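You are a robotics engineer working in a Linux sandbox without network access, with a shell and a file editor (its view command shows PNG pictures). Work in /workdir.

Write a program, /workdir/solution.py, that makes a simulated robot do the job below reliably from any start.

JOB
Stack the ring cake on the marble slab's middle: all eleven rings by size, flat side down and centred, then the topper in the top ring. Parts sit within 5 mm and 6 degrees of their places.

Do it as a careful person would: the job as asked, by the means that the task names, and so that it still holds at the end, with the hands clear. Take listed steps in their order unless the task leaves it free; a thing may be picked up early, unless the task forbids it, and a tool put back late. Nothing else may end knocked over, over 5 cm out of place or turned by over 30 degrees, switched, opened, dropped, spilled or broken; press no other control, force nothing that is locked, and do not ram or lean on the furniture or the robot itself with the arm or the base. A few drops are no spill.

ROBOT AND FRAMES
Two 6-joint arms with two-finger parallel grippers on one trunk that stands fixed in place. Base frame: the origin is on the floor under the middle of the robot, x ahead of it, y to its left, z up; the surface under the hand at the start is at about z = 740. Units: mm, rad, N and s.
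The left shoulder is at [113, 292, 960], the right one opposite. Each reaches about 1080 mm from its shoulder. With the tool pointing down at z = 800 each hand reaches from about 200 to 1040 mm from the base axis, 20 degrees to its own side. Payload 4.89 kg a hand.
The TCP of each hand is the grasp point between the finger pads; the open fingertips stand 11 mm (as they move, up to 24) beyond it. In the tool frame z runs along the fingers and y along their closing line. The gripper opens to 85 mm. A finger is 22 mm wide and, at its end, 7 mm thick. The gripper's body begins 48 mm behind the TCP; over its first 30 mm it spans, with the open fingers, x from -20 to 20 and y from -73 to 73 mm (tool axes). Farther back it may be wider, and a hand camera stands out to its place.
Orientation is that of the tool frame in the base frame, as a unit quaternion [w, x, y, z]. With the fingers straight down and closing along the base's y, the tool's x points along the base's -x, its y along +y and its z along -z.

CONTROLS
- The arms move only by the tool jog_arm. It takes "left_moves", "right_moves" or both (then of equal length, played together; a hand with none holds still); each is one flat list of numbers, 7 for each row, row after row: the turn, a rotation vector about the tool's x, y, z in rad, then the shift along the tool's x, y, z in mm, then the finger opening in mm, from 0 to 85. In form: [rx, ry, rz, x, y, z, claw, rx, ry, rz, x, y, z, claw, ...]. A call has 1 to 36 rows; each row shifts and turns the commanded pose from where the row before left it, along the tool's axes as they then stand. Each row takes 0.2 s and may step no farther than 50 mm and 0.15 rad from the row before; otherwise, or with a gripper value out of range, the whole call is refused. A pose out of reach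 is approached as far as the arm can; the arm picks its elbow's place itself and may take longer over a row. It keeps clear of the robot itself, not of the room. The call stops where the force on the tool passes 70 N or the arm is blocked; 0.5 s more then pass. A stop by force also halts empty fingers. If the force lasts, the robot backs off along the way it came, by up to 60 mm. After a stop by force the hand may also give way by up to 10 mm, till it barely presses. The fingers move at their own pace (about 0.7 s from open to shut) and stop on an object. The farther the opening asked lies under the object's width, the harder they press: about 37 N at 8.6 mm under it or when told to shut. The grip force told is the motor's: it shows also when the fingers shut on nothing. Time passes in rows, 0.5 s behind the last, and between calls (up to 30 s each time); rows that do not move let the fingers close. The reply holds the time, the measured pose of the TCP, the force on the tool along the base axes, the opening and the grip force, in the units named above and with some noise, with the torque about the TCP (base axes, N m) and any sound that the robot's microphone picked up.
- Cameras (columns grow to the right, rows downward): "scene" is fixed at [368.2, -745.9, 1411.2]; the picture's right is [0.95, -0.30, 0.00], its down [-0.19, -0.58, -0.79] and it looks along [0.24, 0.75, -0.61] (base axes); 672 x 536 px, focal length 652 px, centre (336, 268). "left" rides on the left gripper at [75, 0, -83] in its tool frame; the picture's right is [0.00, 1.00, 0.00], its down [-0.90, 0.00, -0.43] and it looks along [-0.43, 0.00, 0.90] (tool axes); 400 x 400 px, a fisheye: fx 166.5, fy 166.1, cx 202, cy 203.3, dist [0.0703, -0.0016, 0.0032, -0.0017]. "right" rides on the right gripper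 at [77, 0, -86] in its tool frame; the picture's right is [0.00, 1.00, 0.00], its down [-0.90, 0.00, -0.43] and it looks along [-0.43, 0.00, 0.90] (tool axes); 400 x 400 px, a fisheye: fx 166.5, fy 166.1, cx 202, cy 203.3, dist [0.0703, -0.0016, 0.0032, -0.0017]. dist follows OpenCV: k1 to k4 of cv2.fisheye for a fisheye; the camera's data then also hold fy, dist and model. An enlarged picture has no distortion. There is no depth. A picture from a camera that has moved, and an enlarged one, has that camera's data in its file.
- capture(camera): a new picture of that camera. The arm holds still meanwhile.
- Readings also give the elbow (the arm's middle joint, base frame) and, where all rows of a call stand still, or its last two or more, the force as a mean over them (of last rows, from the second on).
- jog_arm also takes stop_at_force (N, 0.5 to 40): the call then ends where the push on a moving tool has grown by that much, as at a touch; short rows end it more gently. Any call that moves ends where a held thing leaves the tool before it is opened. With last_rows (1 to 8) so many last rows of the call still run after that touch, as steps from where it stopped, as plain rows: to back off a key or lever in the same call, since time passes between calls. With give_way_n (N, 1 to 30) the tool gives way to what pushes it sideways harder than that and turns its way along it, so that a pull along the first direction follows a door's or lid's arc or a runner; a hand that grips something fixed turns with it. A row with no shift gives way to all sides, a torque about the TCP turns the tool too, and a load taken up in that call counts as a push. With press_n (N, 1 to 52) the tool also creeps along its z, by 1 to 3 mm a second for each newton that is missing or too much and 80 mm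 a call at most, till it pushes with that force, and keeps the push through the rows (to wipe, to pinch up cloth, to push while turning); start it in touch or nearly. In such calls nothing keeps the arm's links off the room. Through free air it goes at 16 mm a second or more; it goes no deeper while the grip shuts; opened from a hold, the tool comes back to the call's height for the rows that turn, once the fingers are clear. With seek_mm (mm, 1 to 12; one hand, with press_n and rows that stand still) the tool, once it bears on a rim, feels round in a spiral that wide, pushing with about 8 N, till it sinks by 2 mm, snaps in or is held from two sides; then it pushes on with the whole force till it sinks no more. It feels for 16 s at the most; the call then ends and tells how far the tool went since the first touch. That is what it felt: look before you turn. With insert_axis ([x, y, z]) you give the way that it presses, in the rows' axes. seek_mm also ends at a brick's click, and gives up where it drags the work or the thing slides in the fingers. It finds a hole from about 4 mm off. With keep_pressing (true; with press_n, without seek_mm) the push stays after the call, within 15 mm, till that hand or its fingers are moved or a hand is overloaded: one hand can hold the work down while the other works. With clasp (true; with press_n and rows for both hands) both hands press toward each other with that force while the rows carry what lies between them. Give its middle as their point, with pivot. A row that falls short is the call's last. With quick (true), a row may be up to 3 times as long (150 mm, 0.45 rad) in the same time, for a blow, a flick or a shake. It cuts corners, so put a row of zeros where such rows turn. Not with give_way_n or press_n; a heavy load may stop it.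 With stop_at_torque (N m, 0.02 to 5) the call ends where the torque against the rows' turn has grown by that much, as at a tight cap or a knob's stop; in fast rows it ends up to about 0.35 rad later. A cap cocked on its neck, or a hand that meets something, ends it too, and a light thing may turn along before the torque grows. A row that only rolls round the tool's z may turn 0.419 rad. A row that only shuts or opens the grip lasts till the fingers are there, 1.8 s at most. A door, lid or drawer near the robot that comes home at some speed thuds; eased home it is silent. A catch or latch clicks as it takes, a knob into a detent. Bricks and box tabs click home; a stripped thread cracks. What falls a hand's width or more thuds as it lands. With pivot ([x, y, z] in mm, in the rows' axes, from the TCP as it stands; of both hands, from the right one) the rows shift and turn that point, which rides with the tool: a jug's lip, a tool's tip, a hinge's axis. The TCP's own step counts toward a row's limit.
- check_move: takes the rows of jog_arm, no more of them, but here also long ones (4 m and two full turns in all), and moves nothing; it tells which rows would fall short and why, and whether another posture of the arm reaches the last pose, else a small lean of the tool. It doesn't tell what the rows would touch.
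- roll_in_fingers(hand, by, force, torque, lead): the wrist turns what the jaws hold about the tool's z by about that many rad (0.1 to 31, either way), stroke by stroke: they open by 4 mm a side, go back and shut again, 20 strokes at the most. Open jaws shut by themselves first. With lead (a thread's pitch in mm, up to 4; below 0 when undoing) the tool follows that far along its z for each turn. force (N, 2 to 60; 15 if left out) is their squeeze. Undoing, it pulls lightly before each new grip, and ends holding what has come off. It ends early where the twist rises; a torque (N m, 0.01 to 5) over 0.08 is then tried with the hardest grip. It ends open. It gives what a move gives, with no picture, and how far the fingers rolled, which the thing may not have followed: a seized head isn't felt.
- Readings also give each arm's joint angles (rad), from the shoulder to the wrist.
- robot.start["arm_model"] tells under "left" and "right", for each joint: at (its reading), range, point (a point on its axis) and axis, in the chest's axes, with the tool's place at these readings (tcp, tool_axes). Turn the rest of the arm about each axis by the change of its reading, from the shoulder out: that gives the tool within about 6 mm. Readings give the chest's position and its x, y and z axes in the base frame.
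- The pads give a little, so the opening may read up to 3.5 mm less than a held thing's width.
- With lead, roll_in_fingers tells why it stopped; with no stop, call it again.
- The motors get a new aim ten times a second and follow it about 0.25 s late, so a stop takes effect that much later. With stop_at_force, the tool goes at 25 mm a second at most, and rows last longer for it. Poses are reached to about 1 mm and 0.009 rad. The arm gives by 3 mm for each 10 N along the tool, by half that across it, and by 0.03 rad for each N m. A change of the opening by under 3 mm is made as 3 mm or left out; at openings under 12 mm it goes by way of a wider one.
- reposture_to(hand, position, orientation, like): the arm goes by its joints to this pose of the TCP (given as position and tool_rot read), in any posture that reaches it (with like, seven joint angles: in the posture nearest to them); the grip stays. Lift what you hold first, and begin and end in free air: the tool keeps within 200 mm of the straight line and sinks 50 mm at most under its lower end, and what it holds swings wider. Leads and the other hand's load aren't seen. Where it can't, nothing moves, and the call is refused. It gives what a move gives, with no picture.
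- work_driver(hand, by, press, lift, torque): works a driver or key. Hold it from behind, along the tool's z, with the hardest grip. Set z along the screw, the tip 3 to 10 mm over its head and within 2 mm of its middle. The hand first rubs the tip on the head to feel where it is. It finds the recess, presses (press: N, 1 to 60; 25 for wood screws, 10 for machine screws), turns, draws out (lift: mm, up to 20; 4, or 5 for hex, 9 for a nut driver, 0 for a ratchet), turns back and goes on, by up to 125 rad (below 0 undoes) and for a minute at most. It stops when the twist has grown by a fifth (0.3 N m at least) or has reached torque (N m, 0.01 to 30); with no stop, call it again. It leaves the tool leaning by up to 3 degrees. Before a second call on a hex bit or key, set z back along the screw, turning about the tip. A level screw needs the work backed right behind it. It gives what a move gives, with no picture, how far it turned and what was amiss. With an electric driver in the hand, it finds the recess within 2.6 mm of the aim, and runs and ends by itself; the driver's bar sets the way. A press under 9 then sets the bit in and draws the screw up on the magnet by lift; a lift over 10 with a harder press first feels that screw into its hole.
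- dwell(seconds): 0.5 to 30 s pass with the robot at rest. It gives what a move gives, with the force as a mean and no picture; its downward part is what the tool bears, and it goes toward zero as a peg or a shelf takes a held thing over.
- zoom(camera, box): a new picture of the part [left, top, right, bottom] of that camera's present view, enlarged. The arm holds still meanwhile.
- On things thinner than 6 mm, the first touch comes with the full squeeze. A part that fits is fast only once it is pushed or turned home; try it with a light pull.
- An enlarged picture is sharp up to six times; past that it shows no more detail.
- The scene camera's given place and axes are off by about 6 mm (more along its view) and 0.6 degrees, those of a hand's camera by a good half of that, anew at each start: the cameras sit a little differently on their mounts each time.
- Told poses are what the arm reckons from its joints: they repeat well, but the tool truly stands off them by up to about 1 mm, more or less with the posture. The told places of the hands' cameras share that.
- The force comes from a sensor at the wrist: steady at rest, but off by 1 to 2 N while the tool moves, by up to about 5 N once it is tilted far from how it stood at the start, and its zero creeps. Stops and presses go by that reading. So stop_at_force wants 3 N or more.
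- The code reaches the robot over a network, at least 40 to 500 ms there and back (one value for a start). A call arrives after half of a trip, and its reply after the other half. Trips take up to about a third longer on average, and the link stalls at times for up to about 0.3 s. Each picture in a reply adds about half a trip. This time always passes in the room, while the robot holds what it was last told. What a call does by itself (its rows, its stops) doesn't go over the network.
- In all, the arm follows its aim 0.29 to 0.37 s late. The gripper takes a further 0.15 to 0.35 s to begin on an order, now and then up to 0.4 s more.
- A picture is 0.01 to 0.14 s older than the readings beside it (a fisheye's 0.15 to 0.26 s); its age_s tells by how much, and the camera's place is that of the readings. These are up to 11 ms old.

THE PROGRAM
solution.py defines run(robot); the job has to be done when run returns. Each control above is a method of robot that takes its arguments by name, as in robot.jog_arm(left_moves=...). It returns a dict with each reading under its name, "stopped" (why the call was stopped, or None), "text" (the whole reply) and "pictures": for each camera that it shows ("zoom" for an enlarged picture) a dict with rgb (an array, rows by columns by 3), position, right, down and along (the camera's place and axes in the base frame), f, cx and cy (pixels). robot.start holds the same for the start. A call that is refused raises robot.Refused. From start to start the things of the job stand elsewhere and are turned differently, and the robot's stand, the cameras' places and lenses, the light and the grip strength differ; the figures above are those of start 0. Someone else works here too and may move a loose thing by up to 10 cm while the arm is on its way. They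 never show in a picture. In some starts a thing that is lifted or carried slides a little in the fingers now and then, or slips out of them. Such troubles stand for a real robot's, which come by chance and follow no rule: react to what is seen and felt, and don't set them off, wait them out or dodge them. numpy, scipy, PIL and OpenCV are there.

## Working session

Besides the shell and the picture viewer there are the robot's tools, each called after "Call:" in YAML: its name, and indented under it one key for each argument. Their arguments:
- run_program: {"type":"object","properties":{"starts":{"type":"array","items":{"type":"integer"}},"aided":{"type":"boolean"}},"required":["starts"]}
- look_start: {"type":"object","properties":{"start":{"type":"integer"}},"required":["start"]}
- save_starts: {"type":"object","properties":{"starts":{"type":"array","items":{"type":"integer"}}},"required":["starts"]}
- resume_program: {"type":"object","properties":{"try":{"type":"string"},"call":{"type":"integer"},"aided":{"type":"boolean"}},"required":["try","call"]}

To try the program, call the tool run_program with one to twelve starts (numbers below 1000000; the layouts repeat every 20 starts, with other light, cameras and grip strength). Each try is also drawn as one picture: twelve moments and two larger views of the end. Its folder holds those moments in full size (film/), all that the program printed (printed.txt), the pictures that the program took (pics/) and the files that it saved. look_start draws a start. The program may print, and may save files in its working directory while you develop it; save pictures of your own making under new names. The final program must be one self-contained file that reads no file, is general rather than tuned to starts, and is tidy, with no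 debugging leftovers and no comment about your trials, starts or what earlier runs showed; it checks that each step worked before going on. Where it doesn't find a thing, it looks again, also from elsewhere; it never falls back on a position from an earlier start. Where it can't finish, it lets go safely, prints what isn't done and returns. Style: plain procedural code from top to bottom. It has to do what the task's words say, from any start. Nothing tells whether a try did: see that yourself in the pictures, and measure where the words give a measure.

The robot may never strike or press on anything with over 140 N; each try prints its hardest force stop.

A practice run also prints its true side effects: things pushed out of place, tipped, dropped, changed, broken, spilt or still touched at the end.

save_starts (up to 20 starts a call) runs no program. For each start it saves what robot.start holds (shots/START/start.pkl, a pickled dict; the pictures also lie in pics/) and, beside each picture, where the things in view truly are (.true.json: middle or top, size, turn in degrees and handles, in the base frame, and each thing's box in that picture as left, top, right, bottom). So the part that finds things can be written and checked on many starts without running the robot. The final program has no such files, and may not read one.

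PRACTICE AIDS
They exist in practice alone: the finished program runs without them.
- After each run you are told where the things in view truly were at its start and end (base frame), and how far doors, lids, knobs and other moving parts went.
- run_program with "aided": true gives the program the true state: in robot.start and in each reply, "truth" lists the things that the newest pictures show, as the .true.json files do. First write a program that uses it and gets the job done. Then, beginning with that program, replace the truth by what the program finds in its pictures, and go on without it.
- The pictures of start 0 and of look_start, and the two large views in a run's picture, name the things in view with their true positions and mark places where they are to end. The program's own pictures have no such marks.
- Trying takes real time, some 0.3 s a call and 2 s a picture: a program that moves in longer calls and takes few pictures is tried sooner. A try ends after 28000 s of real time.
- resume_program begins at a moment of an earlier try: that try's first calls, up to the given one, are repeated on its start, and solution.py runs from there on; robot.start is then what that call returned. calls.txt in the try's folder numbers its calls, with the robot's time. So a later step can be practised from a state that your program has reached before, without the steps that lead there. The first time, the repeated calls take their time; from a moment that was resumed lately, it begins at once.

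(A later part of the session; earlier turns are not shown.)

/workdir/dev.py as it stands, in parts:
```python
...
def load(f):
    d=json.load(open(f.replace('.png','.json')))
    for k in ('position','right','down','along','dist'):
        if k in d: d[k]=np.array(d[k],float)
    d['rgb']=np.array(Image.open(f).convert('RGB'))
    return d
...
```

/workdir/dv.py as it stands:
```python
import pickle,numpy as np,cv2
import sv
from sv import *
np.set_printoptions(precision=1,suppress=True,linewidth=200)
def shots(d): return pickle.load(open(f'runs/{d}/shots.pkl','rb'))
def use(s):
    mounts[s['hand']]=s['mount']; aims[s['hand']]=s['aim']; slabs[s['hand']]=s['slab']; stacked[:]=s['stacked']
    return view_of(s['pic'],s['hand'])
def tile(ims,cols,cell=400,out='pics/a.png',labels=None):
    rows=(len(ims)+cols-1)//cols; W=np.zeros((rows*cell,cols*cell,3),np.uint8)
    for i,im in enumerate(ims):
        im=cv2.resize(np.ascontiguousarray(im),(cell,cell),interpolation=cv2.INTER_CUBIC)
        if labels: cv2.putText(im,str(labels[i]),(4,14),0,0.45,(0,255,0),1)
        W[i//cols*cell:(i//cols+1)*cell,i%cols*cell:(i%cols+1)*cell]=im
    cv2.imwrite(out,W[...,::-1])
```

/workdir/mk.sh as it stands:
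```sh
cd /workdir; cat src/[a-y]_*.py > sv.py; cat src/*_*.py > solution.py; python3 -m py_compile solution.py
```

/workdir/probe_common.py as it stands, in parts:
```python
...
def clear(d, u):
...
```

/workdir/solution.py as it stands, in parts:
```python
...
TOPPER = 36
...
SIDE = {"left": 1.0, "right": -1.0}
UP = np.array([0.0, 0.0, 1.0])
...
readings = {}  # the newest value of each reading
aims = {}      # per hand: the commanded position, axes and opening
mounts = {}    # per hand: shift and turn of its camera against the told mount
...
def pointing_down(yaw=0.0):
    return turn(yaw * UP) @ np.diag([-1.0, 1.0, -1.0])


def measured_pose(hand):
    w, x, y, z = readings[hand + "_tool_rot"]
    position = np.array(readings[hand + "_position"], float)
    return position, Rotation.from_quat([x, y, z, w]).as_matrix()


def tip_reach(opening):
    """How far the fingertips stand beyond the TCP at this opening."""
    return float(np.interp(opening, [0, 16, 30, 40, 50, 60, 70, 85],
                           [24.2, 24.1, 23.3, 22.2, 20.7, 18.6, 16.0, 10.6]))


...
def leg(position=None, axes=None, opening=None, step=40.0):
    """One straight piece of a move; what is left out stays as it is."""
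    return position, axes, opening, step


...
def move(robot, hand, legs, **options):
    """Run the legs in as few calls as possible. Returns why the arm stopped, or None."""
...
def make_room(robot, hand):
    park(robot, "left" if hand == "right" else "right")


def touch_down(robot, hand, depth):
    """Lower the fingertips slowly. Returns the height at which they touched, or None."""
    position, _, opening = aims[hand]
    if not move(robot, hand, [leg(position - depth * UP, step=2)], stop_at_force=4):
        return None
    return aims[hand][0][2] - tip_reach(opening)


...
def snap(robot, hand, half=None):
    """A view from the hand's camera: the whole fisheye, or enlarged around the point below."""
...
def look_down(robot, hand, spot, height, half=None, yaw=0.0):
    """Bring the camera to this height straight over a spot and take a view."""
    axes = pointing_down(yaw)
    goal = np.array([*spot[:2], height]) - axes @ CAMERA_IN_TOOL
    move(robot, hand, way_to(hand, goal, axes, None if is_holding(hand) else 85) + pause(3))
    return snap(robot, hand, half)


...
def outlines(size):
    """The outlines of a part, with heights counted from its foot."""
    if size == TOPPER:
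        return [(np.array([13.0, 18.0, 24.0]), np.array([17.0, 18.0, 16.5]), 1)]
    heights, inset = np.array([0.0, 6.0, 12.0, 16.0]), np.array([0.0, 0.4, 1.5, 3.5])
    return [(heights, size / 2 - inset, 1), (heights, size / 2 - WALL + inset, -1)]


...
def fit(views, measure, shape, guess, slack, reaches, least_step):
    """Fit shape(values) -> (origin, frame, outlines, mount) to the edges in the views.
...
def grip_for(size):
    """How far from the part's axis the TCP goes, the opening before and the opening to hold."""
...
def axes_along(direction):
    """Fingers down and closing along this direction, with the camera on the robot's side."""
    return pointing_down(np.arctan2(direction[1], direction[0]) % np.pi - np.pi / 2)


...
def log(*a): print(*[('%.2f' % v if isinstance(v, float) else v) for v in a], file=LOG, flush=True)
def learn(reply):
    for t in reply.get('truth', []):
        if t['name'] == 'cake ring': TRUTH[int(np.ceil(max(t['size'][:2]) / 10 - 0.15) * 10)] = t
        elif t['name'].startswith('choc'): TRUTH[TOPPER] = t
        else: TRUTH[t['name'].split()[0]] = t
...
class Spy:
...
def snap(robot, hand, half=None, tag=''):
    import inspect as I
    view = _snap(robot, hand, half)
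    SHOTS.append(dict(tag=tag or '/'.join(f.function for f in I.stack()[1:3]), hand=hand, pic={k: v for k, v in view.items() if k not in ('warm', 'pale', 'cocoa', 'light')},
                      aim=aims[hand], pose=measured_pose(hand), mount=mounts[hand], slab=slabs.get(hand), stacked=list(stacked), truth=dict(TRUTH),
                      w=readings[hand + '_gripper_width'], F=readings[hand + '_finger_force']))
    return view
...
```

```bash
cd /workdir; cat runs/027_start2/log.txt; cat > t9.py <<'E'
import pickle,numpy as np,cv2,sys
S=pickle.load(open(f'runs/{sys.argv[1]}/strips.pkl','rb'))
cols=[]
for i,(o,ims) in enumerate(S):
    c=np.vstack([im[28:46,10:-10] for im in ims]); c=np.ascontiguousarray(np.pad(c,((14,4),(2,2),(0,0)))); cv2.putText(c,'%d '%i+o[:18],(2,11),0,0.38,(0,255,0),1); cols.append(c)
n=5; W=np.vstack([np.hstack(cols[k:k+n]) for k in range(0,len(cols),n)])
cv2.imwrite('pics/a.png',cv2.resize(W[...,::-1],None,fx=1.5,fy=1.3))
E
python3 t9.py 027_start2
```

```text
60 cmd 50.4 lift 0: 1.40 w52.1 F4.8 | 6.10 w52.1 F4.2 z 752.0
60 cmd 50.4 lift 1: 2.10 w52.1 F5.7 | 6.50 w50.5 F2.8 z 752.0
60 cmd 50.4 lift 0: 2.70 w51.5 F2.2 | 7.00 w51.5 F2.2 z 752.0
60 cmd 50.4 lift 1: 2.30 w49.9 F3.8 | 6.80 w49.9 F3.0 z 756.0
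60 cmd 50.4 lift 0: 1.60 w49.6 F6.6 | 5.80 w49.6 F6.1 z 752.0
60 cmd 50.4 lift 1: 1.80 w51.5 F3.8 | 6.30 w51.5 F3.6 z 756.0
60 cmd 46.2 lift 0: 1.40 w46.8 F22.6 | 5.70 w45.9 F4.4 z 752.0
60 cmd 46.2 lift 1: 1.60 w45.0 F7.3 | 6.00 w45.0 F7.7 z 756.0
60 cmd 46.2 lift 0: 2.80 w43.7 F23.1 | 7.10 w47.7 F2.4 z 752.0
60 cmd 46.2 lift 1: 2.10 w47.1 F3.5 | 6.50 w47.1 F2.5 z 752.0
70 cmd 58.8 lift 0: 2.40 w56.7 F24.3 | 6.70 w60.5 F3.8 z 752.0
70 cmd 58.8 lift 1: 2.40 w60.1 F2.1 | 6.60 w60.1 F2.9 z 752.0
70 cmd 58.8 lift 0: 1.60 w53.9 F15.2 | 6.00 w58.3 F3.5 z 752.0
70 cmd 58.8 lift 1: 2.60 w60.5 F2.5 | 6.90 w60.1 F2.9 z 752.0
70 cmd 58.8 lift 0: 2.40 w60.5 F9.8 | 6.60 w60.1 F3.9 z 752.0
70 cmd 58.8 lift 1: 2.20 w62.3 F2.2 | 6.60 w60.1 F3.2 z 752.0
70 cmd 53.9 lift 0: 2.00 w56.4 F5.3 | 6.30 w56.1 F8.8 z 752.0
70 cmd 53.9 lift 1: 2.80 w56.1 F7.1 | 7.10 w56.1 F7.3 z 756.0
70 cmd 53.9 lift 0: 1.40 w54.2 F10.7 | 5.80 w55.2 F4.0 z 752.0
70 cmd 53.9 lift 1: 2.70 w54.2 F4.3 | 7.20 w54.2 F4.4 z 752.0
```

View /workdir/pics/a.png

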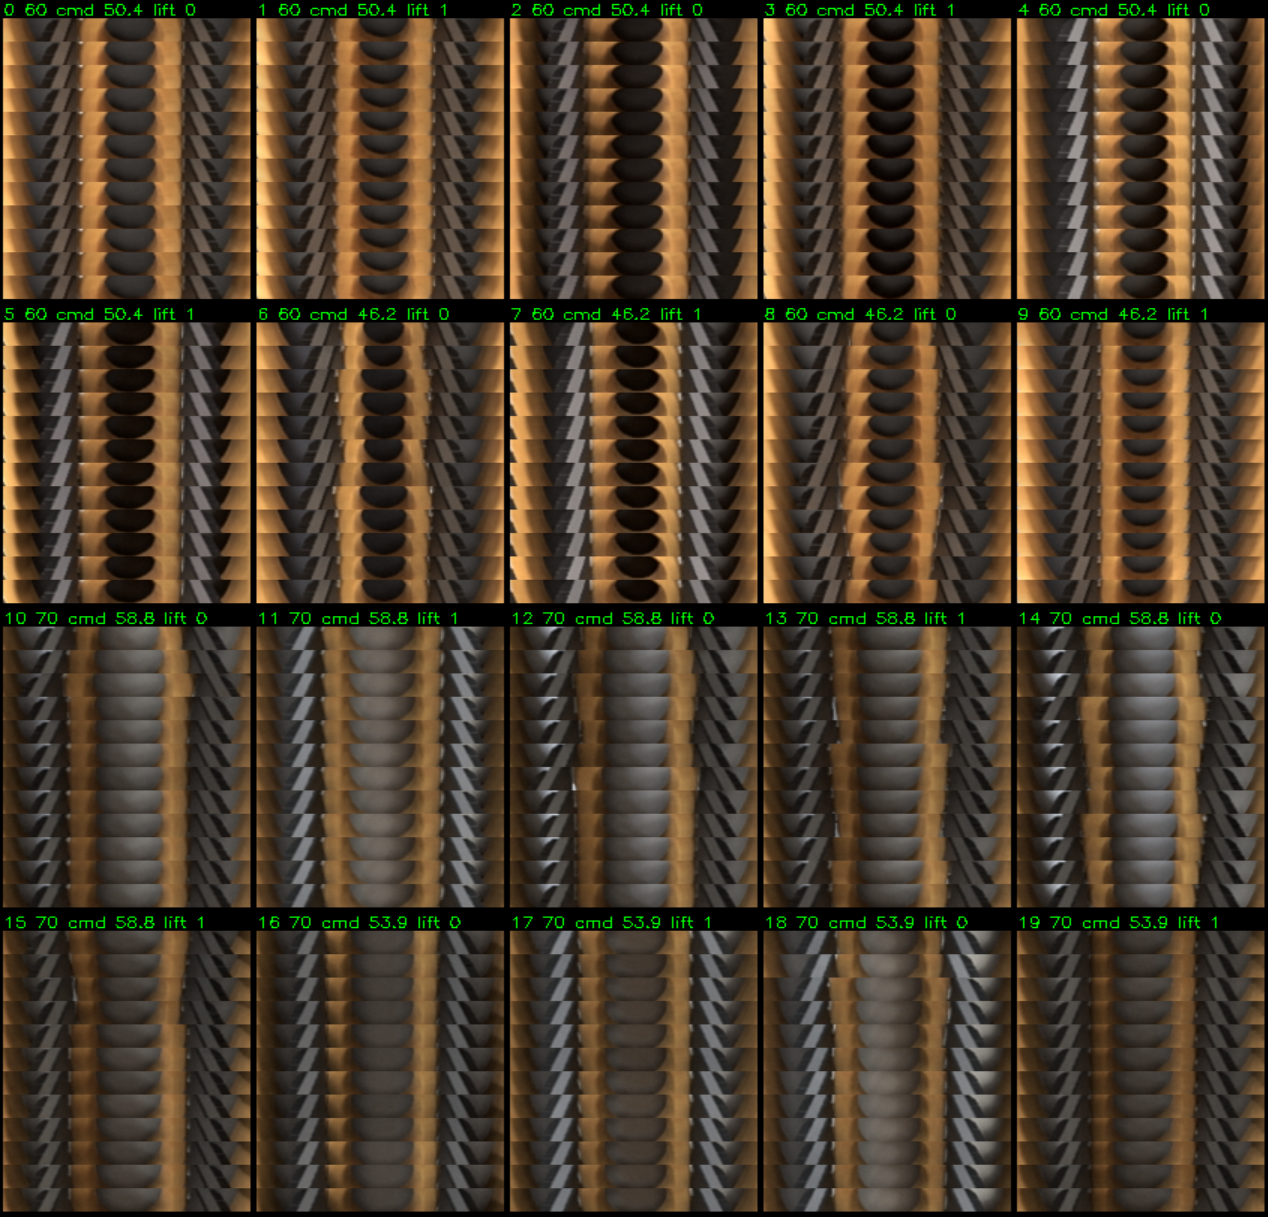

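```bash
cd /workdir; cat > probe8.py <<'E'
rng = np.random.default_rng()
def watch(robot, hand, closed, n=5):
    t0 = readings['clock']
    move(robot, hand, [leg(opening=closed)])
    o = '%.1fs' % (readings['clock'] - t0)
    for k in range(n):
        o += ' %+.1f/%.0f' % (readings[hand + '_gripper_width'] - closed, readings[hand + '_finger_force'])
        readings.update(robot.dwell(seconds=0.5))
    return o
def trials(robot, hand, d, cmds):
    snap(robot, hand); SHOTS.clear()
    t = TRUTH[d]; foot = np.array([*t['centre'][:2], 744.])
    opening = d + 12
    move(robot, hand, [leg(foot + (60 + tip_reach(opening)) * UP, pointing_down(), opening, 50), leg(), leg()])
    for k in range(3): move(robot, hand, [leg(opening=d + 6)]); log(d, 'air', watch(robot, hand, d * 0.85, 3))
    move(robot, hand, [leg(opening=opening)])
    if d == TOPPER: floor = 753
    else:
        move(robot, hand, [leg(foot + (4 + tip_reach(opening)) * UP, step=12)])
        floor = touch_down(robot, hand, 10)
    for c in cmds:
        p = np.array([*foot[:2], floor + 1.2 + tip_reach(c)])
        move(robot, hand, [leg(p), leg(opening=d + 6)])
        log(d, 'cmd %.1f' % c, watch(robot, hand, c))
    move(robot, hand, [leg(opening=opening), leg(p + 60 * UP)])
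def run(robot):
    learn(robot.start); robot = Spy(robot); readings.update(robot.start)
    for hand in SIDE:
        aims[hand] = (*measured_pose(hand), 85.0); mounts[hand] = np.zeros(6)
    for hand, ds in (('right', (60, TOPPER)), ('left', (70,))):
        make_room(robot, hand); look_down(robot, hand, (680, SIDE[hand] * 290), 1080)
        for d in ds:
            look_down(robot, hand, TRUTH[d]['centre'], 960, 80)
            trials(robot, hand, d, [36, 35.5, 35, 34.5, 34, 34, 33, 32, 30, 26] if d == TOPPER else [d * r for r in (.96, .93, .93, .93, .9, .9, .9, .9, .87, .87, .87, .87, .84, .84, .84, .84)])
E
sh mk.sh; cat probe8.py >> solution.py
```

```text
(no output)
```

Call:
run_program:
  starts: [2]
  aided: true

```text
start 2: the program ran to its end; ended at 491 s after 367 calls; force stops 0; side effects: none; picture: runs/028_start2/film.png
truly, at the start (base frame, mm): marble cake slab middle [599.0, -29.0, 749.0], turned -95.0 degrees; cake ring middle [742.0, 319.0, 752.0], turned 90.0 degrees; cake ring middle [748.0, -371.0, 752.0], turned 130.0 degrees; cake ring middle [619.0, 188.0, 752.0], turned 170.0 degrees; cake ring middle [618.0, -231.0, 752.0], turned -150.0 degrees; cake ring middle [764.0, -221.0, 752.0], turned -110.0 degrees; cake ring middle [767.0, 169.0, 752.0], turned -70.0 degrees; cake ring middle [613.0, -405.0, 752.0], turned -30.0 degrees; cake ring middle [597.0, 366.0, 752.0], turned -110.0 degrees; cake ring middle [742.0, 319.0, 752.0], turned 50.0 degrees; cake ring middle [748.0, -371.0, 752.0], turned 90.0 degrees; cake ring middle [619.0, 188.0, 752.0], turned 130.0 degrees; chocolate topper middle [563.0, -321.0, 765.0], turned 90.0 degrees; grey baking sheet middle [684.0, 258.0, 744.0], turned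 -90.0 degrees; black baking sheet middle [688.0, -305.0, 744.0], turned -90.0 degrees
truly, at the end (base frame, mm): marble cake slab middle [599.0, -29.0, 749.0], turned -95.0 degrees; cake ring middle [742.0, 319.0, 752.0], turned 90.0 degrees; cake ring middle [748.0, -371.0, 752.0], turned 130.0 degrees; cake ring middle [619.0, 188.0, 752.0], turned 170.0 degrees; cake ring middle [618.0, -231.0, 752.0], turned -150.0 degrees; cake ring middle [764.0, -221.0, 752.0], turned -110.0 degrees; cake ring middle [767.0, 169.0, 752.0], turned -70.0 degrees; cake ring middle [613.0, -405.0, 752.0], turned -30.0 degrees; cake ring middle [597.0, 366.0, 752.0], turned -110.0 degrees; cake ring middle [742.0, 319.0, 752.0], turned 56.0 degrees; cake ring middle [749.0, -371.0, 752.0], turned 90.0 degrees; cake ring middle [619.0, 188.0, 752.0], turned 130.0 degrees; chocolate topper middle [563.0, -321.0, 765.0], turned 90.0 degrees; grey baking sheet middle [684.0, 258.0, 744.0], turned -90.0 degrees; black baking sheet middle [688.0, -305.0, 744.0], turned -90.0 degrees; ring cake leaflet middle [969.0, -27.0, 873.0], turned -89.0 degrees
```

```bash
cd /workdir; cat runs/028_start2/log.txt
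```

```text
60 air 1.4s +0.1/0 +0.1/0 +0.1/0
60 air 1.5s +0.1/0 +0.1/0 +0.1/0
60 air 1.6s +0.1/0 +0.1/0 +0.1/0
60 cmd 57.6 1.3s -0.9/1 -0.9/1 -0.9/1 -0.9/1 -0.9/1
60 cmd 55.8 1.6s +0.6/1 +0.6/2 +0.6/2 +0.6/2 +0.6/2
60 cmd 55.8 2.0s +2.2/1 -0.6/2 -0.6/2 -0.6/2 -0.6/1
60 cmd 55.8 2.1s +0.6/2 +0.6/2 +0.6/1 +0.6/2 +0.6/2
60 cmd 54.0 2.1s +1.2/2 +0.9/2 +0.9/1 +0.9/2 +0.9/2
60 cmd 54.0 1.4s +0.9/2 +0.9/3 +0.9/2 +0.9/2 +0.9/2
60 cmd 54.0 2.1s +0.9/2 +0.9/2 +0.9/2 +0.9/2 +0.9/2
60 cmd 54.0 2.3s +2.4/1 -0.1/2 -0.1/3 -0.1/3 -0.1/2
60 cmd 52.2 2.1s +2.0/2 +1.1/2 +1.4/1 +1.4/2 +1.4/2
60 cmd 52.2 2.0s +1.1/2 +1.1/2 +1.1/3 +1.1/3 +1.1/2
60 cmd 52.2 1.6s -0.7/3 -0.7/3 -0.7/4 -0.7/4 -0.7/3
60 cmd 52.2 2.3s +1.4/2 +1.1/2 +1.1/2 +1.1/2 +1.1/2
60 cmd 50.4 1.6s +1.1/4 +1.1/3 +1.1/4 +1.1/4 +1.1/3
60 cmd 50.4 1.3s +1.1/4 +1.1/3 +1.1/4 +1.1/4 +1.1/3
60 cmd 50.4 1.4s +1.1/3 +1.1/4 +1.1/4 +1.1/4 +1.1/3
60 cmd 50.4 2.1s +1.7/2 -0.8/6 -0.8/4 -0.8/4 -0.8/4
36 air 1.4s -0.5/0 -0.5/0 -0.5/0
36 air 1.4s -0.5/0 -0.5/0 -0.5/0
36 air 1.4s -0.5/0 -0.5/0 -0.5/0
36 cmd 36.0 1.4s +0.0/0 +0.0/0 +0.0/0 +0.0/0 +0.0/0
36 cmd 35.5 1.4s +0.1/1 +0.1/1 +0.1/0 +0.1/1 +0.1/0
36 cmd 35.0 1.4s +0.6/1 +0.6/0 +0.6/0 +0.6/1 +0.6/1
36 cmd 34.5 1.4s +1.1/2 +1.1/2 +1.1/2 +1.1/2 +1.1/2
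36 cmd 34.0 1.4s +1.3/30 +1.6/3 +1.6/3 +1.6/3 +1.6/3
36 cmd 34.0 1.4s +1.6/3 +1.6/3 +1.6/3 +1.6/3 +1.6/4
36 cmd 33.0 1.3s +2.6/6 +2.6/6 +2.6/6 +2.6/6 +2.6/5
36 cmd 32.0 1.5s +3.3/14 +3.3/14 +3.3/14 +3.3/14 +3.3/14
36 cmd 30.0 2.2s +5.3/20 +5.3/21 +5.3/20 +5.3/21 +5.3/20
36 cmd 26.0 2.0s +9.3/33 +9.3/33 +9.3/33 +9.3/33 +9.3/33
70 air 1.3s -0.3/0 -0.3/0 -0.3/0
70 air 1.4s -0.3/0 -0.3/0 -0.3/0
70 air 1.5s -0.3/0 -0.3/0 -0.3/0
70 cmd 67.2 1.2s +0.4/1 +0.4/1 +0.4/1 +0.4/1 +0.4/1
70 cmd 65.1 2.0s +0.9/1 +0.9/1 +0.9/1 +0.9/1 +0.9/1
70 cmd 65.1 1.6s -0.6/2 -0.6/2 -0.6/3 -0.6/2 -0.6/2
70 cmd 65.1 1.3s +0.6/2 +0.6/2 +0.6/2 +0.6/1 +0.6/1
70 cmd 63.0 1.6s -1.0/4 -1.0/4 -1.0/4 -1.0/3 -1.0/4
70 cmd 63.0 1.6s +0.5/3 +0.5/2 +0.5/2 +0.5/3 +0.5/2
70 cmd 63.0 1.6s -1.3/4 -1.3/4 -1.3/4 -1.3/4 -1.3/4
70 cmd 63.0 1.6s -1.9/5 -1.9/5 -1.9/4 -1.9/5 -1.9/4
70 cmd 60.9 2.3s +0.8/3 +0.8/2 +0.8/3 +0.8/2 +0.8/2
70 cmd 60.9 2.4s +1.1/8 +0.8/2 +1.1/3 +1.1/3 +1.1/3
70 cmd 60.9 2.2s +1.1/6 +0.2/4 +0.2/4 +0.2/3 +0.2/4
70 cmd 60.9 1.4s -1.4/6 -1.4/5 -1.4/6 -1.4/5 -1.4/6
70 cmd 58.8 2.3s +1.3/8 +4.1/13 +3.2/10 +1.3/3 +1.3/3
70 cmd 58.8 1.4s +1.3/4 +1.3/3 +1.3/4 +1.3/4 +1.3/4
70 cmd 58.8 1.4s +1.3/4 +1.3/4 +1.3/3 +1.3/3 +1.3/3
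70 cmd 58.8 1.5s -1.1/6 -1.1/6 -1.1/6 -1.1/6 -1.1/5
```

```bash
cd /workdir; cat > probe9.py <<'E'
rng = np.random.default_rng()
def clear(d, u):
    c = np.array(TRUTH[d]['centre'][:2]); f = c + u[:2] * (d / 2 + 12)
    cl = min([np.linalg.norm(f - t['centre'][:2]) - t['size'][0] / 2 for k, t in TRUTH.items() if isinstance(k, int) and k != d and np.linalg.norm(c - t['centre'][:2]) > 20] + [40])
    for k in ('grey', 'black'):
        t = TRUTH[k]; y = np.radians(t['yaw']); q = f - t['centre'][:2]; q = np.array([q @ [np.cos(y), np.sin(y)], q @ [-np.sin(y), np.cos(y)]])
        m = np.min(np.array(t['size'][:2]) / 2 - np.abs(q))
        if m > -40: cl = min(cl, m - 4)
    return cl
def trial(robot, hand, d, variant):
    t = TRUTH[d]; foot = np.array([*t['centre'][:2], 744.])
    if t['tilt'] > 1: return False
    for _ in range(200):
        a = rng.uniform(0, 2 * np.pi); u = np.array([np.cos(a), np.sin(a), 0])
        if clear(d, u) > 19 and (hand == 'right' or u[1] < 0.4): break
    else: return False
    ph = abs((np.degrees(a) - t['yaw'] + 11.25) % 22.5 - 11.25)
    offset, opening, _ = grip_for(d); pre, closed = variant
    axes = axes_along(u); spot = foot + offset * u
    move(robot, hand, [leg(spot + (40 + tip_reach(opening)) * UP, axes, opening, 50), leg(), leg()])
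    snap(robot, hand); SHOTS.clear()
    if np.linalg.norm(TRUTH[d]['centre'][:2] - foot[:2]) > 2.5: return True
    move(robot, hand, [leg(spot + (4 + tip_reach(opening)) * UP, step=12)])
    floor = touch_down(robot, hand, 10)
    p = np.array([*spot[:2], floor + 0.4 + tip_reach(closed)])
    move(robot, hand, [leg(p)] + ([leg(opening=pre)] if pre else []))
    t0 = readings['clock']
    st = move(robot, hand, [leg(opening=closed), leg(p + 4 * UP), leg(p + 10 * UP)])
    o = '%d %s>%s ph %.0f %.1fs%s' % (d, pre, closed, ph, readings['clock'] - t0, ' STOP' if st else '')
    for k in range(4):
        o += ' %+.1f/%.0f' % (readings[hand + '_gripper_width'] - closed, readings[hand + '_finger_force'])
        if k < 3: readings.update(robot.dwell(seconds=(0.5, 0.5, 3)[k]))
    log(o)
    move(robot, hand, [leg(p + 2 * UP, step=3.3), leg(), leg(opening=opening), leg(), leg(p + 50 * UP, step=12)])
    snap(robot, hand)
    return True
def run(robot):
    learn(robot.start); robot = Spy(robot); readings.update(robot.start)
    for hand in SIDE:
        aims[hand] = (*measured_pose(hand), 85.0); mounts[hand] = np.zeros(6)
    for hand, ds in (('right', (140, 120, 110, 90)), ('left', (150, 130, 100, 80))):
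        make_room(robot, hand); look_down(robot, hand, (680, SIDE[hand] * 290), 1080)
        for d in ds:
            look_down(robot, hand, TRUTH[d]['centre'], 960, 80)
            for n in range(9):
                if not trial(robot, hand, d, VARIANTS[n * len(VARIANTS) // 9]): break
VARIANTS = [(20, 12), (0, 12), (20, 14)]
E
sh mk.sh; cat probe9.py >> solution.py
cat > st9.py <<'E'
import sys,glob,re,collections,numpy as np
for f in sorted(glob.glob(f'runs/{sys.argv[1]}_*/log.txt')):
    G=collections.defaultdict(list); print(f)
    for l in open(f):
        p=l.split()
        if len(p)<8: continue
        S=np.array([[float(v) for v in q.split('/')] for q in p[-4:]]); T=float(p[4][:-1])
        bad='STOP' in l or S[:,1].max()>15 or S[-1,1]<0.6 or np.ptp(S[:,0])>1.1
        G[p[1]].append((T,bad,S[-1,0],S[-1,1]))
        if bad and len(sys.argv)>2: print('   ',l.strip())
    for k,v in G.items(): v=np.array(v); print(' ',k,'n',len(v),'bad',int(v[:,1].sum()),'T',np.sort(v[:,0])[[0,len(v)//2,-3,-2,-1]],'err',np.percentile(v[:,2],[10,50,90]).round(1),'F',np.percentile(v[:,3],[10,50,90]).round(0))
E
```

```text
(no output)
```

Call:
run_program:
  starts: [2,4]
  aided: true

```text
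start 2: the program ran to its end; ended at 1356 s after 787 calls; force stops 0; side effects: cake ring5 broken; cake ring3 broken; cake ring6 broken; picture: runs/029_start2/film.png
truly, at the start (base frame, mm): marble cake slab middle [599.0, -29.0, 749.0], turned -95.0 degrees; cake ring middle [742.0, 319.0, 752.0], turned 90.0 degrees; cake ring middle [748.0, -371.0, 752.0], turned 130.0 degrees; cake ring middle [619.0, 188.0, 752.0], turned 170.0 degrees; cake ring middle [618.0, -231.0, 752.0], turned -150.0 degrees; cake ring middle [764.0, -221.0, 752.0], turned -110.0 degrees; cake ring middle [767.0, 169.0, 752.0], turned -70.0 degrees; cake ring middle [613.0, -405.0, 752.0], turned -30.0 degrees; cake ring middle [597.0, 366.0, 752.0], turned -110.0 degrees; cake ring middle [742.0, 319.0, 752.0], turned 50.0 degrees; cake ring middle [748.0, -371.0, 752.0], turned 90.0 degrees; cake ring middle [619.0, 188.0, 752.0], turned 130.0 degrees; chocolate topper middle [563.0, -321.0, 765.0], turned 90.0 degrees; grey baking sheet middle [684.0, 258.0, 744.0], turned -90.0 degrees; black baking sheet middle [688.0, -305.0, 744.0], turned -90.0 degrees
truly, at the end (base frame, mm): marble cake slab middle [599.0, -29.0, 749.0], turned -95.0 degrees; cake ring middle [748.0, 312.0, 752.0], turned 86.0 degrees; cake ring middle [742.0, -389.0, 752.0], turned 135.0 degrees; cake ring middle [643.0, 193.0, 752.0], turned 171.0 degrees; cake ring middle [615.0, -241.0, 752.0], turned -147.0 degrees; cake ring middle [770.0, -227.0, 752.0], turned -117.0 degrees; cake ring middle [757.0, 162.0, 752.0], turned -67.0 degrees; cake ring middle [621.0, -407.0, 752.0], turned -41.0 degrees; cake ring middle [603.0, 311.0, 752.0], turned -112.0 degrees;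 cake ring middle [740.0, 314.0, 752.0], turned 49.0 degrees; cake ring middle [739.0, -385.0, 752.0], turned 86.0 degrees; cake ring middle [643.0, 194.0, 752.0], turned 123.0 degrees; chocolate topper middle [563.0, -321.0, 765.0], turned 90.0 degrees; grey baking sheet middle [684.0, 258.0, 744.0], turned -90.0 degrees; black baking sheet middle [688.0, -305.0, 744.0], turned -90.0 degrees

start 4: the program ran to its end; ended at 1334 s after 805 calls; force stops 0; side effects: none; picture: runs/029_start4/film.png
truly, at the start (base frame, mm): marble cake slab middle [549.0, 81.0, 749.0], turned -100.0 degrees; cake ring middle [700.0, 439.0, 752.0], turned 90.0 degrees; cake ring middle [698.0, -271.0, 752.0], turned 130.0 degrees; cake ring middle [576.0, 309.0, 752.0], turned 170.0 degrees; cake ring middle [568.0, -131.0, 752.0], turned -150.0 degrees; cake ring middle [714.0, -121.0, 752.0], turned -110.0 degrees; cake ring middle [723.0, 289.0, 752.0], turned -70.0 degrees; cake ring middle [563.0, -305.0, 752.0], turned -30.0 degrees; cake ring middle [552.0, 495.0, 752.0], turned -11.0 degrees; cake ring middle [700.0, 439.0, 752.0], turned 50.0 degrees; cake ring middle [698.0, -271.0, 752.0], turned 90.0 degrees; cake ring middle [576.0, 309.0, 752.0], turned 130.0 degrees; chocolate topper middle [513.0, -221.0, 765.0], turned 90.0 degrees; black baking sheet middle [638.0, -205.0, 744.0], turned -90.0 degrees; grey baking sheet middle [642.0, 379.0, 744.0], turned -90.0 degrees
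truly, at the end (base frame, mm): marble cake slab middle [549.0, 81.0, 749.0], turned -100.0 degrees; cake ring middle [705.0, 429.0, 752.0], turned 88.0 degrees; cake ring middle [696.0, -274.0, 752.0], turned 132.0 degrees; cake ring middle [596.0, 311.0, 752.0], turned 167.0 degrees; cake ring middle [549.0, -137.0, 752.0], turned -151.0 degrees; cake ring middle [715.0, -110.0, 752.0], turned -111.0 degrees; cake ring middle [729.0, 283.0, 752.0], turned -74.0 degrees; cake ring middle [577.0, -283.0, 752.0], turned -23.0 degrees; cake ring middle [540.0, 483.0, 752.0], turned -4.0 degrees; cake ring middle [697.0, 435.0, 752.0], turned 48.0 degrees; cake ring middle [698.0, -271.0, 752.0], turned 90.0 degrees; cake ring middle [581.0, 317.0, 752.0], turned 139.0 degrees; chocolate topper middle [513.0, -221.0, 765.0], turned 90.0 degrees; grey baking sheet middle [642.0, 379.0, 744.0], turned -90.0 degrees; black baking sheet middle [638.0, -205.0, 744.0], turned -90.0 degrees; yellow prep bowl middle [546.0, -663.0, 764.0], turned 90.0 degrees
```

```bash
cd /workdir; python3 st9.py 029 v
```

```text
runs/029_start2/log.txt
    140 20>12 ph 8 2.6s +1.3/7 +1.3/5 -0.5/34 -0.5/0
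    140 0>12 ph 9 1.6s +1.3/7 -0.5/34 -0.5/0 -0.5/0
    120 0>12 ph 11 2.7s -0.8/0 +0.1/0 +0.1/0 +0.1/0
    120 20>14 ph 2 3.6s STOP +9.6/0 -0.4/0 -0.4/0 -0.4/0
    120 20>14 ph 1 2.1s STOP -0.4/0 -0.4/0 -0.4/1 -0.4/0
    110 20>14 ph 4 2.6s +0.9/4 -0.4/0 -0.1/0 -0.1/0
    110 20>14 ph 8 2.4s STOP -0.4/0 -0.4/1 -0.4/0 -0.4/0
    90 20>14 ph 3 2.2s STOP -0.1/0 -0.1/1 -0.1/0 -0.1/0
    90 20>14 ph 6 2.7s +4.0/0 -0.1/0 -0.1/0 -0.1/0
    90 20>14 ph 3 2.2s STOP -0.1/0 -0.1/0 -0.1/0 -0.1/0
    150 20>12 ph 9 1.7s +1.6/10 +1.3/6 +0.7/5 +0.1/0
    150 20>14 ph 4 3.0s STOP +5.2/2 +0.3/0 +0.3/0 +0.3/0
    150 20>14 ph 3 1.6s +1.2/7 -0.4/33 +0.3/0 +0.3/0
    130 20>12 ph 11 2.0s +1.6/8 +1.3/7 +0.1/33 +0.1/0
    130 20>14 ph 6 1.8s +1.2/6 +4.3/0 -0.1/0 -0.1/0
    130 20>14 ph 3 3.2s STOP +8.3/1 -0.1/0 -0.1/0 -0.1/0
    100 0>12 ph 6 2.7s +3.5/0 -0.5/1 -0.5/0 -0.5/0
    80 20>14 ph 1 1.8s +1.2/7 +1.2/4 +9.2/1 -0.4/0
  20>12 n 23 bad 3 T [1.6 2.5 2.7 2.7 2.7] err [0.2 1.6 1.9] F [ 1.  7. 10.]
  0>12 n 24 bad 3 T [1.6 2.6 2.7 2.7 2.8] err [0.3 1.6 1.9] F [1. 8. 9.]
  20>14 n 22 bad 12 T [1.6 1.8 3.  3.2 3.6] err [-0.4 -0.1  0.8] F [0. 0. 4.]
runs/029_start4/log.txt
    140 20>12 ph 11 1.8s +2.5/5 +1.6/5 +1.1/3 +1.1/2
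    120 20>12 ph 0 1.7s +2.7/11 +2.0/8 +1.6/7 +1.1/6
    120 0>12 ph 2 1.8s +2.5/8 +1.6/6 +1.6/6 +1.1/5
    150 0>12 ph 2 1.8s +3.2/11 +2.0/8 +1.6/7 +1.6/6
    130 20>12 ph 10 1.7s +2.5/7 +1.6/5 +1.1/4 +0.9/3
    130 20>12 ph 6 1.7s +2.7/9 +2.0/6 +1.6/6 +1.1/5
    80 20>14 ph 1 1.8s +1.6/4 +0.7/3 +0.0/30 +0.5/0
  20>12 n 24 bad 4 T [1.6 1.7 1.8 2.2 2.4] err [1.  1.6 1.9] F [3. 6. 6.]
  0>12 n 24 bad 2 T [1.6 1.8 2.  2.3 2.3] err [1.1 1.6 1.6] F [4. 5. 6.]
  20>14 n 23 bad 1 T [1.5 1.7 1.8 1.8 1.8] err [0.5 0.7 0.7] F [1. 2. 3.]
```

```bash
cd /workdir; grep '>12' runs/029_start2/log.txt | sort -k4,4n | awk '{printf "%s %s ph%s %s %s %s %s %s\n",$1,substr($2,1,2),$4,$5,$6,$7,$8,$9}' | paste - - ; grep '>14' runs/029_start2/log.txt | grep -v STOP | sort -k4,4n | awk '{printf "%s ph%s %s %s %s %s %s\n",$1,$4,$5,$6,$7,$8,$9}' | paste - -
```

```text
90 0> ph0 2.5s +1.9/8 +1.9/8 +1.9/8 +1.6/8	100 20 ph1 2.6s +1.9/8 +1.9/8 +1.9/8 +1.6/9
110 0> ph1 2.6s +1.9/9 +1.9/8 +1.9/8 +1.9/8	120 20 ph1 2.7s +1.9/14 +1.9/10 +1.9/9 +1.6/10
140 0> ph1 1.7s +1.9/11 +1.3/6 +1.6/7 +1.6/7	80 20 ph1 2.7s +1.9/12 +1.9/11 +1.9/12 +1.9/11
100 0> ph2 2.6s +1.9/7 +1.9/8 +1.9/8 +1.9/8	100 20 ph2 2.6s +1.9/6 +1.9/7 +1.9/7 +1.9/7
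110 0> ph2 2.7s +1.9/9 +1.9/9 +1.6/9 +1.6/9	120 0> ph2 2.3s +1.6/9 +1.6/7 +1.9/8 +1.9/8
120 20 ph2 2.6s +1.6/9 +1.6/9 +1.6/8 +1.6/9	90 0> ph2 2.4s +1.9/8 +1.9/8 +1.9/9 +1.9/8
100 20 ph3 2.4s +1.9/9 +1.6/9 +1.6/9 +1.6/9	110 20 ph3 2.5s +1.9/9 +1.9/8 +1.9/9 +1.9/9
90 20 ph3 2.5s +1.9/8 +1.9/8 +1.9/8 +1.9/8	130 0> ph4 2.6s +1.3/6 +1.3/6 +1.3/5 +0.7/4
130 0> ph4 2.6s +1.6/8 +1.6/8 +1.6/7 +1.6/8	140 0> ph5 2.6s +1.9/8 +1.6/8 +1.6/8 +1.6/8
150 0> ph5 2.4s +1.6/11 +1.6/10 +1.6/10 +1.6/8	150 0> ph5 2.6s +1.3/8 +1.3/7 +1.3/8 +1.3/7
100 0> ph6 2.7s +3.5/0 -0.5/1 -0.5/0 -0.5/0	110 0> ph6 2.6s +1.6/9 +1.6/9 +1.6/8 +1.6/9
150 0> ph6 2.4s +1.3/6 +1.3/5 +0.7/4 +0.7/5	80 0> ph6 2.0s +2.3/10 +2.3/10 +2.3/9 +1.9/9
80 20 ph6 2.7s +2.3/9 +2.3/10 +2.3/10 +1.9/9	80 20 ph7 1.8s +2.3/9 +2.3/9 +1.9/9 +1.9/9
90 0> ph7 2.6s +1.9/9 +1.9/9 +1.9/9 +1.9/9	90 20 ph7 2.6s +1.9/9 +1.9/10 +1.9/10 +1.9/10
90 20 ph7 2.7s +1.9/8 +1.9/8 +1.9/8 +1.9/8	100 0> ph8 2.6s +1.6/8 +1.6/7 +1.6/7 +1.6/7
120 0> ph8 2.3s +1.3/6 +1.3/6 +1.3/6 +1.3/6	140 20 ph8 2.6s +1.3/7 +1.3/5 -0.5/34 -0.5/0
130 20 ph9 2.6s +1.3/7 +1.3/6 +1.3/6 +1.3/6	140 0> ph9 1.6s +1.3/7 -0.5/34 -0.5/0 -0.5/0
150 20 ph9 1.6s +1.6/7 +0.7/5 +0.7/4 +0.7/4	150 20 ph9 1.7s +1.6/10 +1.3/6 +0.7/5 +0.1/0
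150 20 ph9 2.6s +1.3/7 +1.3/6 +0.7/6 +0.7/5	110 20 ph10 1.8s +1.6/10 +1.6/6 +1.6/7 +1.6/6
120 20 ph10 1.7s +1.6/10 +1.3/6 +1.3/5 +1.3/6	130 0> ph10 2.8s +1.3/6 +1.3/5 +1.3/6 +1.3/6
130 20 ph10 1.8s +1.9/9 +1.3/7 +1.3/4 +1.3/4	140 20 ph10 1.8s +1.3/8 +0.7/4 +1.3/3 +1.3/4
80 0> ph10 2.6s +1.9/10 +1.9/10 +1.9/10 +1.6/9	110 20 ph11 2.0s +1.6/10 +1.3/6 +1.3/6 +1.3/6
120 0> ph11 2.7s -0.8/0 +0.1/0 +0.1/0 +0.1/0	130 20 ph11 2.0s +1.6/8 +1.3/7 +0.1/33 +0.1/0
80 0> ph11 2.6s +1.9/10 +1.9/10 +1.9/10 +1.6/10	
140 ph1 1.6s +1.2/7 +0.9/5 +0.3/4 +0.3/4	80 ph1 1.8s +1.2/7 +1.2/4 +9.2/1 -0.4/0
80 ph2 2.6s +1.2/6 +1.2/7 +1.2/6 +1.2/6	100 ph3 1.6s +0.3/1 +0.3/1 +0.3/1 +0.3/1
150 ph3 1.6s +1.2/7 -0.4/33 +0.3/0 +0.3/0	110 ph4 2.6s +0.9/4 -0.4/0 -0.1/0 -0.1/0
140 ph4 1.8s +1.2/4 +0.9/3 +0.9/3 +0.9/2	130 ph6 1.8s +1.2/6 +4.3/0 -0.1/0 -0.1/0
150 ph6 1.8s +1.2/4 +0.9/3 +0.3/2 +0.3/2	90 ph6 2.7s +4.0/0 -0.1/0 -0.1/0 -0.1/0
120 ph7 1.8s +0.3/3 +0.3/1 +0.3/1 +0.3/1	80 ph7 1.8s +0.9/6 +0.9/5 +0.9/4 +0.9/5
110 ph10 1.7s +0.9/4 +0.3/3 +0.3/3 +0.3/3	140 ph10 1.8s -0.1/1 -0.1/1 -0.1/1 -0.1/1
100 ph11 1.6s +0.3/2 +0.3/2 -0.1/2 -0.1/1	
```

```bash
cd /workdir; cat > probe10.py <<'E'
def strain(view, size, guess):
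    def shape(v):
        lines = [(h, r + s * v[5], s) for h, r, s in outlines(size)]
        return np.array([v[0], v[1], 744]), np.array([[v[2] + v[3], v[4], 0], [v[4], v[2] - v[3], 0], [0, 0, 1]]), lines, None
    v, sh = fit([view], 'warm', shape, [*guess[:2], 1, 0, 0, 0], [30, 30, .2, .2, .2, 2], (9, 6, 3, 2), 0.03)
    return 200 * v[3:5]
rng = np.random.default_rng()
def trial(robot, hand, d, extra, s0):
    t = TRUTH[d]; foot = np.array([*t['centre'][:2], 744.])
    if t['tilt'] > 1: return None
    a = rng.uniform(0, np.pi); u = np.array([np.cos(a), np.sin(a), 0])
    ph = abs((np.degrees(a) - t['yaw'] + 11.25) % 22.5 - 11.25)
    g0 = 2 * (np.sqrt((d / 2 - 16) ** 2 - 121) - 7); pre = g0 - 14; cmd = min(85, g0 + extra)
    move(robot, hand, [leg(foot + (40 + tip_reach(pre)) * UP, axes_along(u), pre, 50), leg(), leg()])
    snap(robot, hand)
    if np.linalg.norm(TRUTH[d]['centre'][:2] - foot[:2]) > 2: return strain(look_down(robot, hand, TRUTH[d]['centre'], 960, 80), d, TRUTH[d]['centre'])
    move(robot, hand, [leg(foot + (20 + tip_reach(pre)) * UP, step=12)])
    floor = touch_down(robot, hand, 26)
    p = np.array([*foot[:2], floor + 0.5 + tip_reach(pre)])
    move(robot, hand, [leg(p)])
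    t0 = readings['clock']
    st = move(robot, hand, [leg(opening=cmd)])
    o = '%d g0 %.1f cmd %+.0f ph %.0f fl %.1f %.1fs:' % (d, g0, cmd - g0, ph, floor, readings['clock'] - t0)
    def rd(): return ' %+.1f/%.0f' % (readings[hand + '_gripper_width'] - g0, readings[hand + '_finger_force'])
    o += rd(); readings.update(robot.dwell(seconds=0.5)); o += rd()
    st = move(robot, hand, [leg(p + 4 * UP), leg(p + 35 * UP, step=10)]); o += ' up' + rd() + (' STOP' if st else '')
    readings.update(robot.dwell(seconds=3)); o += rd()
    snap(robot, hand, tag='held'); t = TRUTH[d]; o += ' tilt %d dz %d' % (t['tilt'], t['centre'][2] - 752)
    if t['centre'][2] > 757:
        move(robot, hand, [leg(p + 8 * UP, step=11), leg(p + 2 * UP, step=3.3), leg(), leg(opening=pre), leg(), leg(p + 50 * UP, step=12)])
    else: o += ' LOST'; move(robot, hand, [leg(opening=pre)])
    v = look_down(robot, hand, foot, 960, 80); t = TRUTH[d]; s = strain(v, d, t['centre'])
    log(o, 'moved %.0f' % np.linalg.norm(t['centre'][:2] - foot[:2]), 'dent %.1f' % np.linalg.norm(s - s0))
    SHOTS[:] = [x for x in SHOTS if x['tag'] == 'held']
    return s
def run(robot):
    learn(robot.start); robot = Spy(robot); readings.update(robot.start)
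    for hand in SIDE:
        aims[hand] = (*measured_pose(hand), 85.0); mounts[hand] = np.zeros(6)
    for hand, ds in (('right', (120, 110, 90)), ('left', (130, 100, 80))):
        make_room(robot, hand); look_down(robot, hand, (680, SIDE[hand] * 290), 1080)
        for d in ds:
            s = strain(look_down(robot, hand, TRUTH[d]['centre'], 960, 80), d, TRUTH[d]['centre'])
            for extra in EXTRAS:
                s = trial(robot, hand, d, extra, s)
                if s is None: break
    pickle.dump(SHOTS, open('shots.pkl', 'wb'))
EXTRAS = (-2, 1, 3, 6)
E
sh mk.sh; cat probe10.py >> solution.py
```

```text
(no output)
```

Call:
run_program:
  starts: [2]
  aided: true

```text
start 2: the program ran to its end; ended at 579 s after 330 calls; force stops 0; side effects: none; picture: runs/030_start2/film.png
truly, at the start (base frame, mm): marble cake slab middle [599.0, -29.0, 749.0], turned -95.0 degrees; cake ring middle [742.0, 319.0, 752.0], turned 90.0 degrees; cake ring middle [748.0, -371.0, 752.0], turned 130.0 degrees; cake ring middle [619.0, 188.0, 752.0], turned 170.0 degrees; cake ring middle [618.0, -231.0, 752.0], turned -150.0 degrees; cake ring middle [764.0, -221.0, 752.0], turned -110.0 degrees; cake ring middle [767.0, 169.0, 752.0], turned -70.0 degrees; cake ring middle [613.0, -405.0, 752.0], turned -30.0 degrees; cake ring middle [597.0, 366.0, 752.0], turned -110.0 degrees; cake ring middle [742.0, 319.0, 752.0], turned 50.0 degrees; cake ring middle [748.0, -371.0, 752.0], turned 90.0 degrees; cake ring middle [619.0, 188.0, 752.0], turned 130.0 degrees; chocolate topper middle [563.0, -321.0, 765.0], turned 90.0 degrees; grey baking sheet middle [684.0, 258.0, 744.0], turned -90.0 degrees; black baking sheet middle [688.0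, -305.0, 744.0], turned -90.0 degrees
truly, at the end (base frame, mm): marble cake slab middle [599.0, -29.0, 749.0], turned -95.0 degrees; cake ring middle [742.0, 319.0, 752.0], turned 90.0 degrees; cake ring middle [748.0, -371.0, 752.0], turned 130.0 degrees; cake ring middle [617.0, 189.0, 752.0], turned 172.0 degrees; cake ring middle [621.0, -232.0, 752.0], turned -150.0 degrees; cake ring middle [765.0, -222.0, 752.0], turned -110.0 degrees; cake ring middle [768.0, 170.0, 752.0], turned -72.0 degrees; cake ring middle [613.0, -405.0, 752.0], turned -30.0 degrees; cake ring middle [599.0, 367.0, 752.0], turned -110.0 degrees; cake ring middle [742.0, 319.0, 752.0], turned 50.0 degrees; cake ring middle [748.0, -371.0, 752.0], turned 90.0 degrees; cake ring middle [619.0, 188.0, 752.0], turned 130.0 degrees; chocolate topper middle [563.0, -321.0, 765.0], turned 90.0 degrees; grey baking sheet middle [684.0, 258.0, 744.0], turned -90.0 degrees; black baking sheet middle [688.0, -305.0, 744.0], turned -90.0 degrees
```

```bash
cd /workdir; cat runs/030_start2/log.txt
```

```text
120 g0 71.2 cmd -2 ph 0 fl 743.5 1.5s: -2.4/0 -2.4/0 up -2.1/0 -2.1/0 tilt 0 dz 0 LOST moved 1 dent 0.2
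120 g0 71.2 cmd +1 ph 11 fl 743.7 1.4s: +0.7/0 +0.7/0 up +1.3/0 +1.3/0 tilt 0 dz 0 LOST moved 0 dent 0.1
120 g0 71.2 cmd +3 ph 10 fl 743.5 1.7s: +3.2/0 +3.2/0 up +3.2/0 +3.2/0 tilt 0 dz 0 LOST moved 1 dent 0.1
120 g0 71.2 cmd +6 ph 6 fl 743.6 1.7s: +6.3/0 +6.3/0 up +6.3/0 +6.3/0 tilt 1 dz 38 moved 1 dent 0.1
110 g0 60.8 cmd -2 ph 4 fl 743.4 1.4s: -2.5/0 -1.9/0 up -2.5/0 -2.5/0 tilt 0 dz 35 moved 1 dent 0.1
110 g0 60.8 cmd +1 ph 1 fl 743.3 1.4s: +1.5/0 +1.5/0 up +1.5/0 +1.5/0 tilt 0 dz 34 moved 1 dent 0.1
110 g0 60.8 cmd +3 ph 8 fl 743.3 1.4s: +3.7/0 +3.7/0 up +3.7/0 +3.7/0 tilt 0 dz 36 moved 0 dent 0.0
110 g0 60.8 cmd +6 ph 11 fl 743.1 1.7s: +6.8/0 +6.8/0 up +6.8/0 +6.8/0 tilt 0 dz 38 moved 1 dent 0.0
90 g0 39.7 cmd -2 ph 9 fl 743.5 1.4s: -2.5/0 -2.5/0 up -2.5/0 -2.5/0 tilt 0 dz 35 moved 0 dent 0.2
90 g0 39.7 cmd +1 ph 4 fl 743.7 1.4s: +0.6/0 +0.6/0 up +0.6/0 +0.6/0 tilt 0 dz 35 moved 1 dent 0.1
90 g0 39.7 cmd +3 ph 2 fl 743.8 1.4s: +3.1/0 +3.1/0 up +3.1/0 +3.1/0 tilt 0 dz 36 moved 0 dent 0.1
90 g0 39.7 cmd +6 ph 9 fl 743.5 1.4s: +6.2/0 +6.2/0 up +6.2/0 +6.2/0 tilt 0 dz 35 moved 1 dent 0.1
130 g0 81.5 cmd -2 ph 9 fl 744.0 1.4s: -2.8/0 -2.8/0 up -2.5/0 -2.5/0 tilt 0 dz 0 LOST moved 1 dent 0.0
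130 g0 81.5 cmd +1 ph 5 fl 744.0 1.4s: +1.6/0 +1.6/0 up +1.6/0 +1.6/0 tilt 0 dz 0 LOST moved 0 dent 0.0
130 g0 81.5 cmd +3 ph 9 fl 744.2 1.3s: +2.8/0 +2.8/0 up +2.8/0 +2.8/0 tilt 0 dz 0 LOST moved 1 dent 0.0
130 g0 81.5 cmd +4 ph 2 fl 744.2 1.6s: +3.7/0 +3.7/0 up +3.7/0 +3.7/0 tilt 0 dz 0 LOST moved 1 dent 0.0
100 g0 50.3 cmd -2 ph 10 fl 744.2 1.4s: -2.6/0 -2.6/0 up -2.3/0 -2.3/0 tilt 0 dz 0 LOST moved 0 dent 0.0
100 g0 50.3 cmd +1 ph 5 fl 744.0 1.4s: +1.8/0 +1.8/0 up +1.8/0 +1.8/0 tilt 0 dz 0 LOST moved 0 dent 0.1
100 g0 50.3 cmd +3 ph 6 fl 743.8 1.6s: +3.6/0 +3.6/0 up +3.6/0 +3.6/0 tilt 0 dz 35 moved 1 dent 0.1
100 g0 50.3 cmd +6 ph 7 fl 743.9 1.4s: +6.4/0 +6.4/0 up +6.1/0 +6.1/0 tilt 0 dz 35 moved 0 dent 0.0
80 g0 28.7 cmd -2 ph 1 fl 743.9 1.4s: -2.7/0 -2.7/0 up -2.7/0 -2.7/0 tilt 0 dz 34 moved 1 dent 0.1
80 g0 28.7 cmd +1 ph 6 fl 743.9 1.4s: +0.7/0 +0.7/0 up +0.7/0 +0.7/0 tilt 0 dz 35 moved 1 dent 0.2
80 g0 28.7 cmd +3 ph 3 fl 743.9 1.6s: +2.6/0 +2.6/0 up +2.6/0 +2.6/0 tilt 0 dz 34 moved 1 dent 0.1
80 g0 28.7 cmd +6 ph 5 fl 743.9 1.6s: +6.6/0 +6.6/0 up +6.6/0 +6.6/0 tilt 0 dz 35 moved 1 dent 0.3
```

```bash
cd /workdir; cat > t8.py <<'E'
from dv import *
S=shots('030_start2')
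I=[3,4,7,8,11,15,17,19]
tile([np.array(S[i]['pic']['rgb'])[110:370,70:330] for i in I],4,400,labels=[(i,S[i]['w']) for i in I])
E
python3 t8.py
```

```text
(no output)
```

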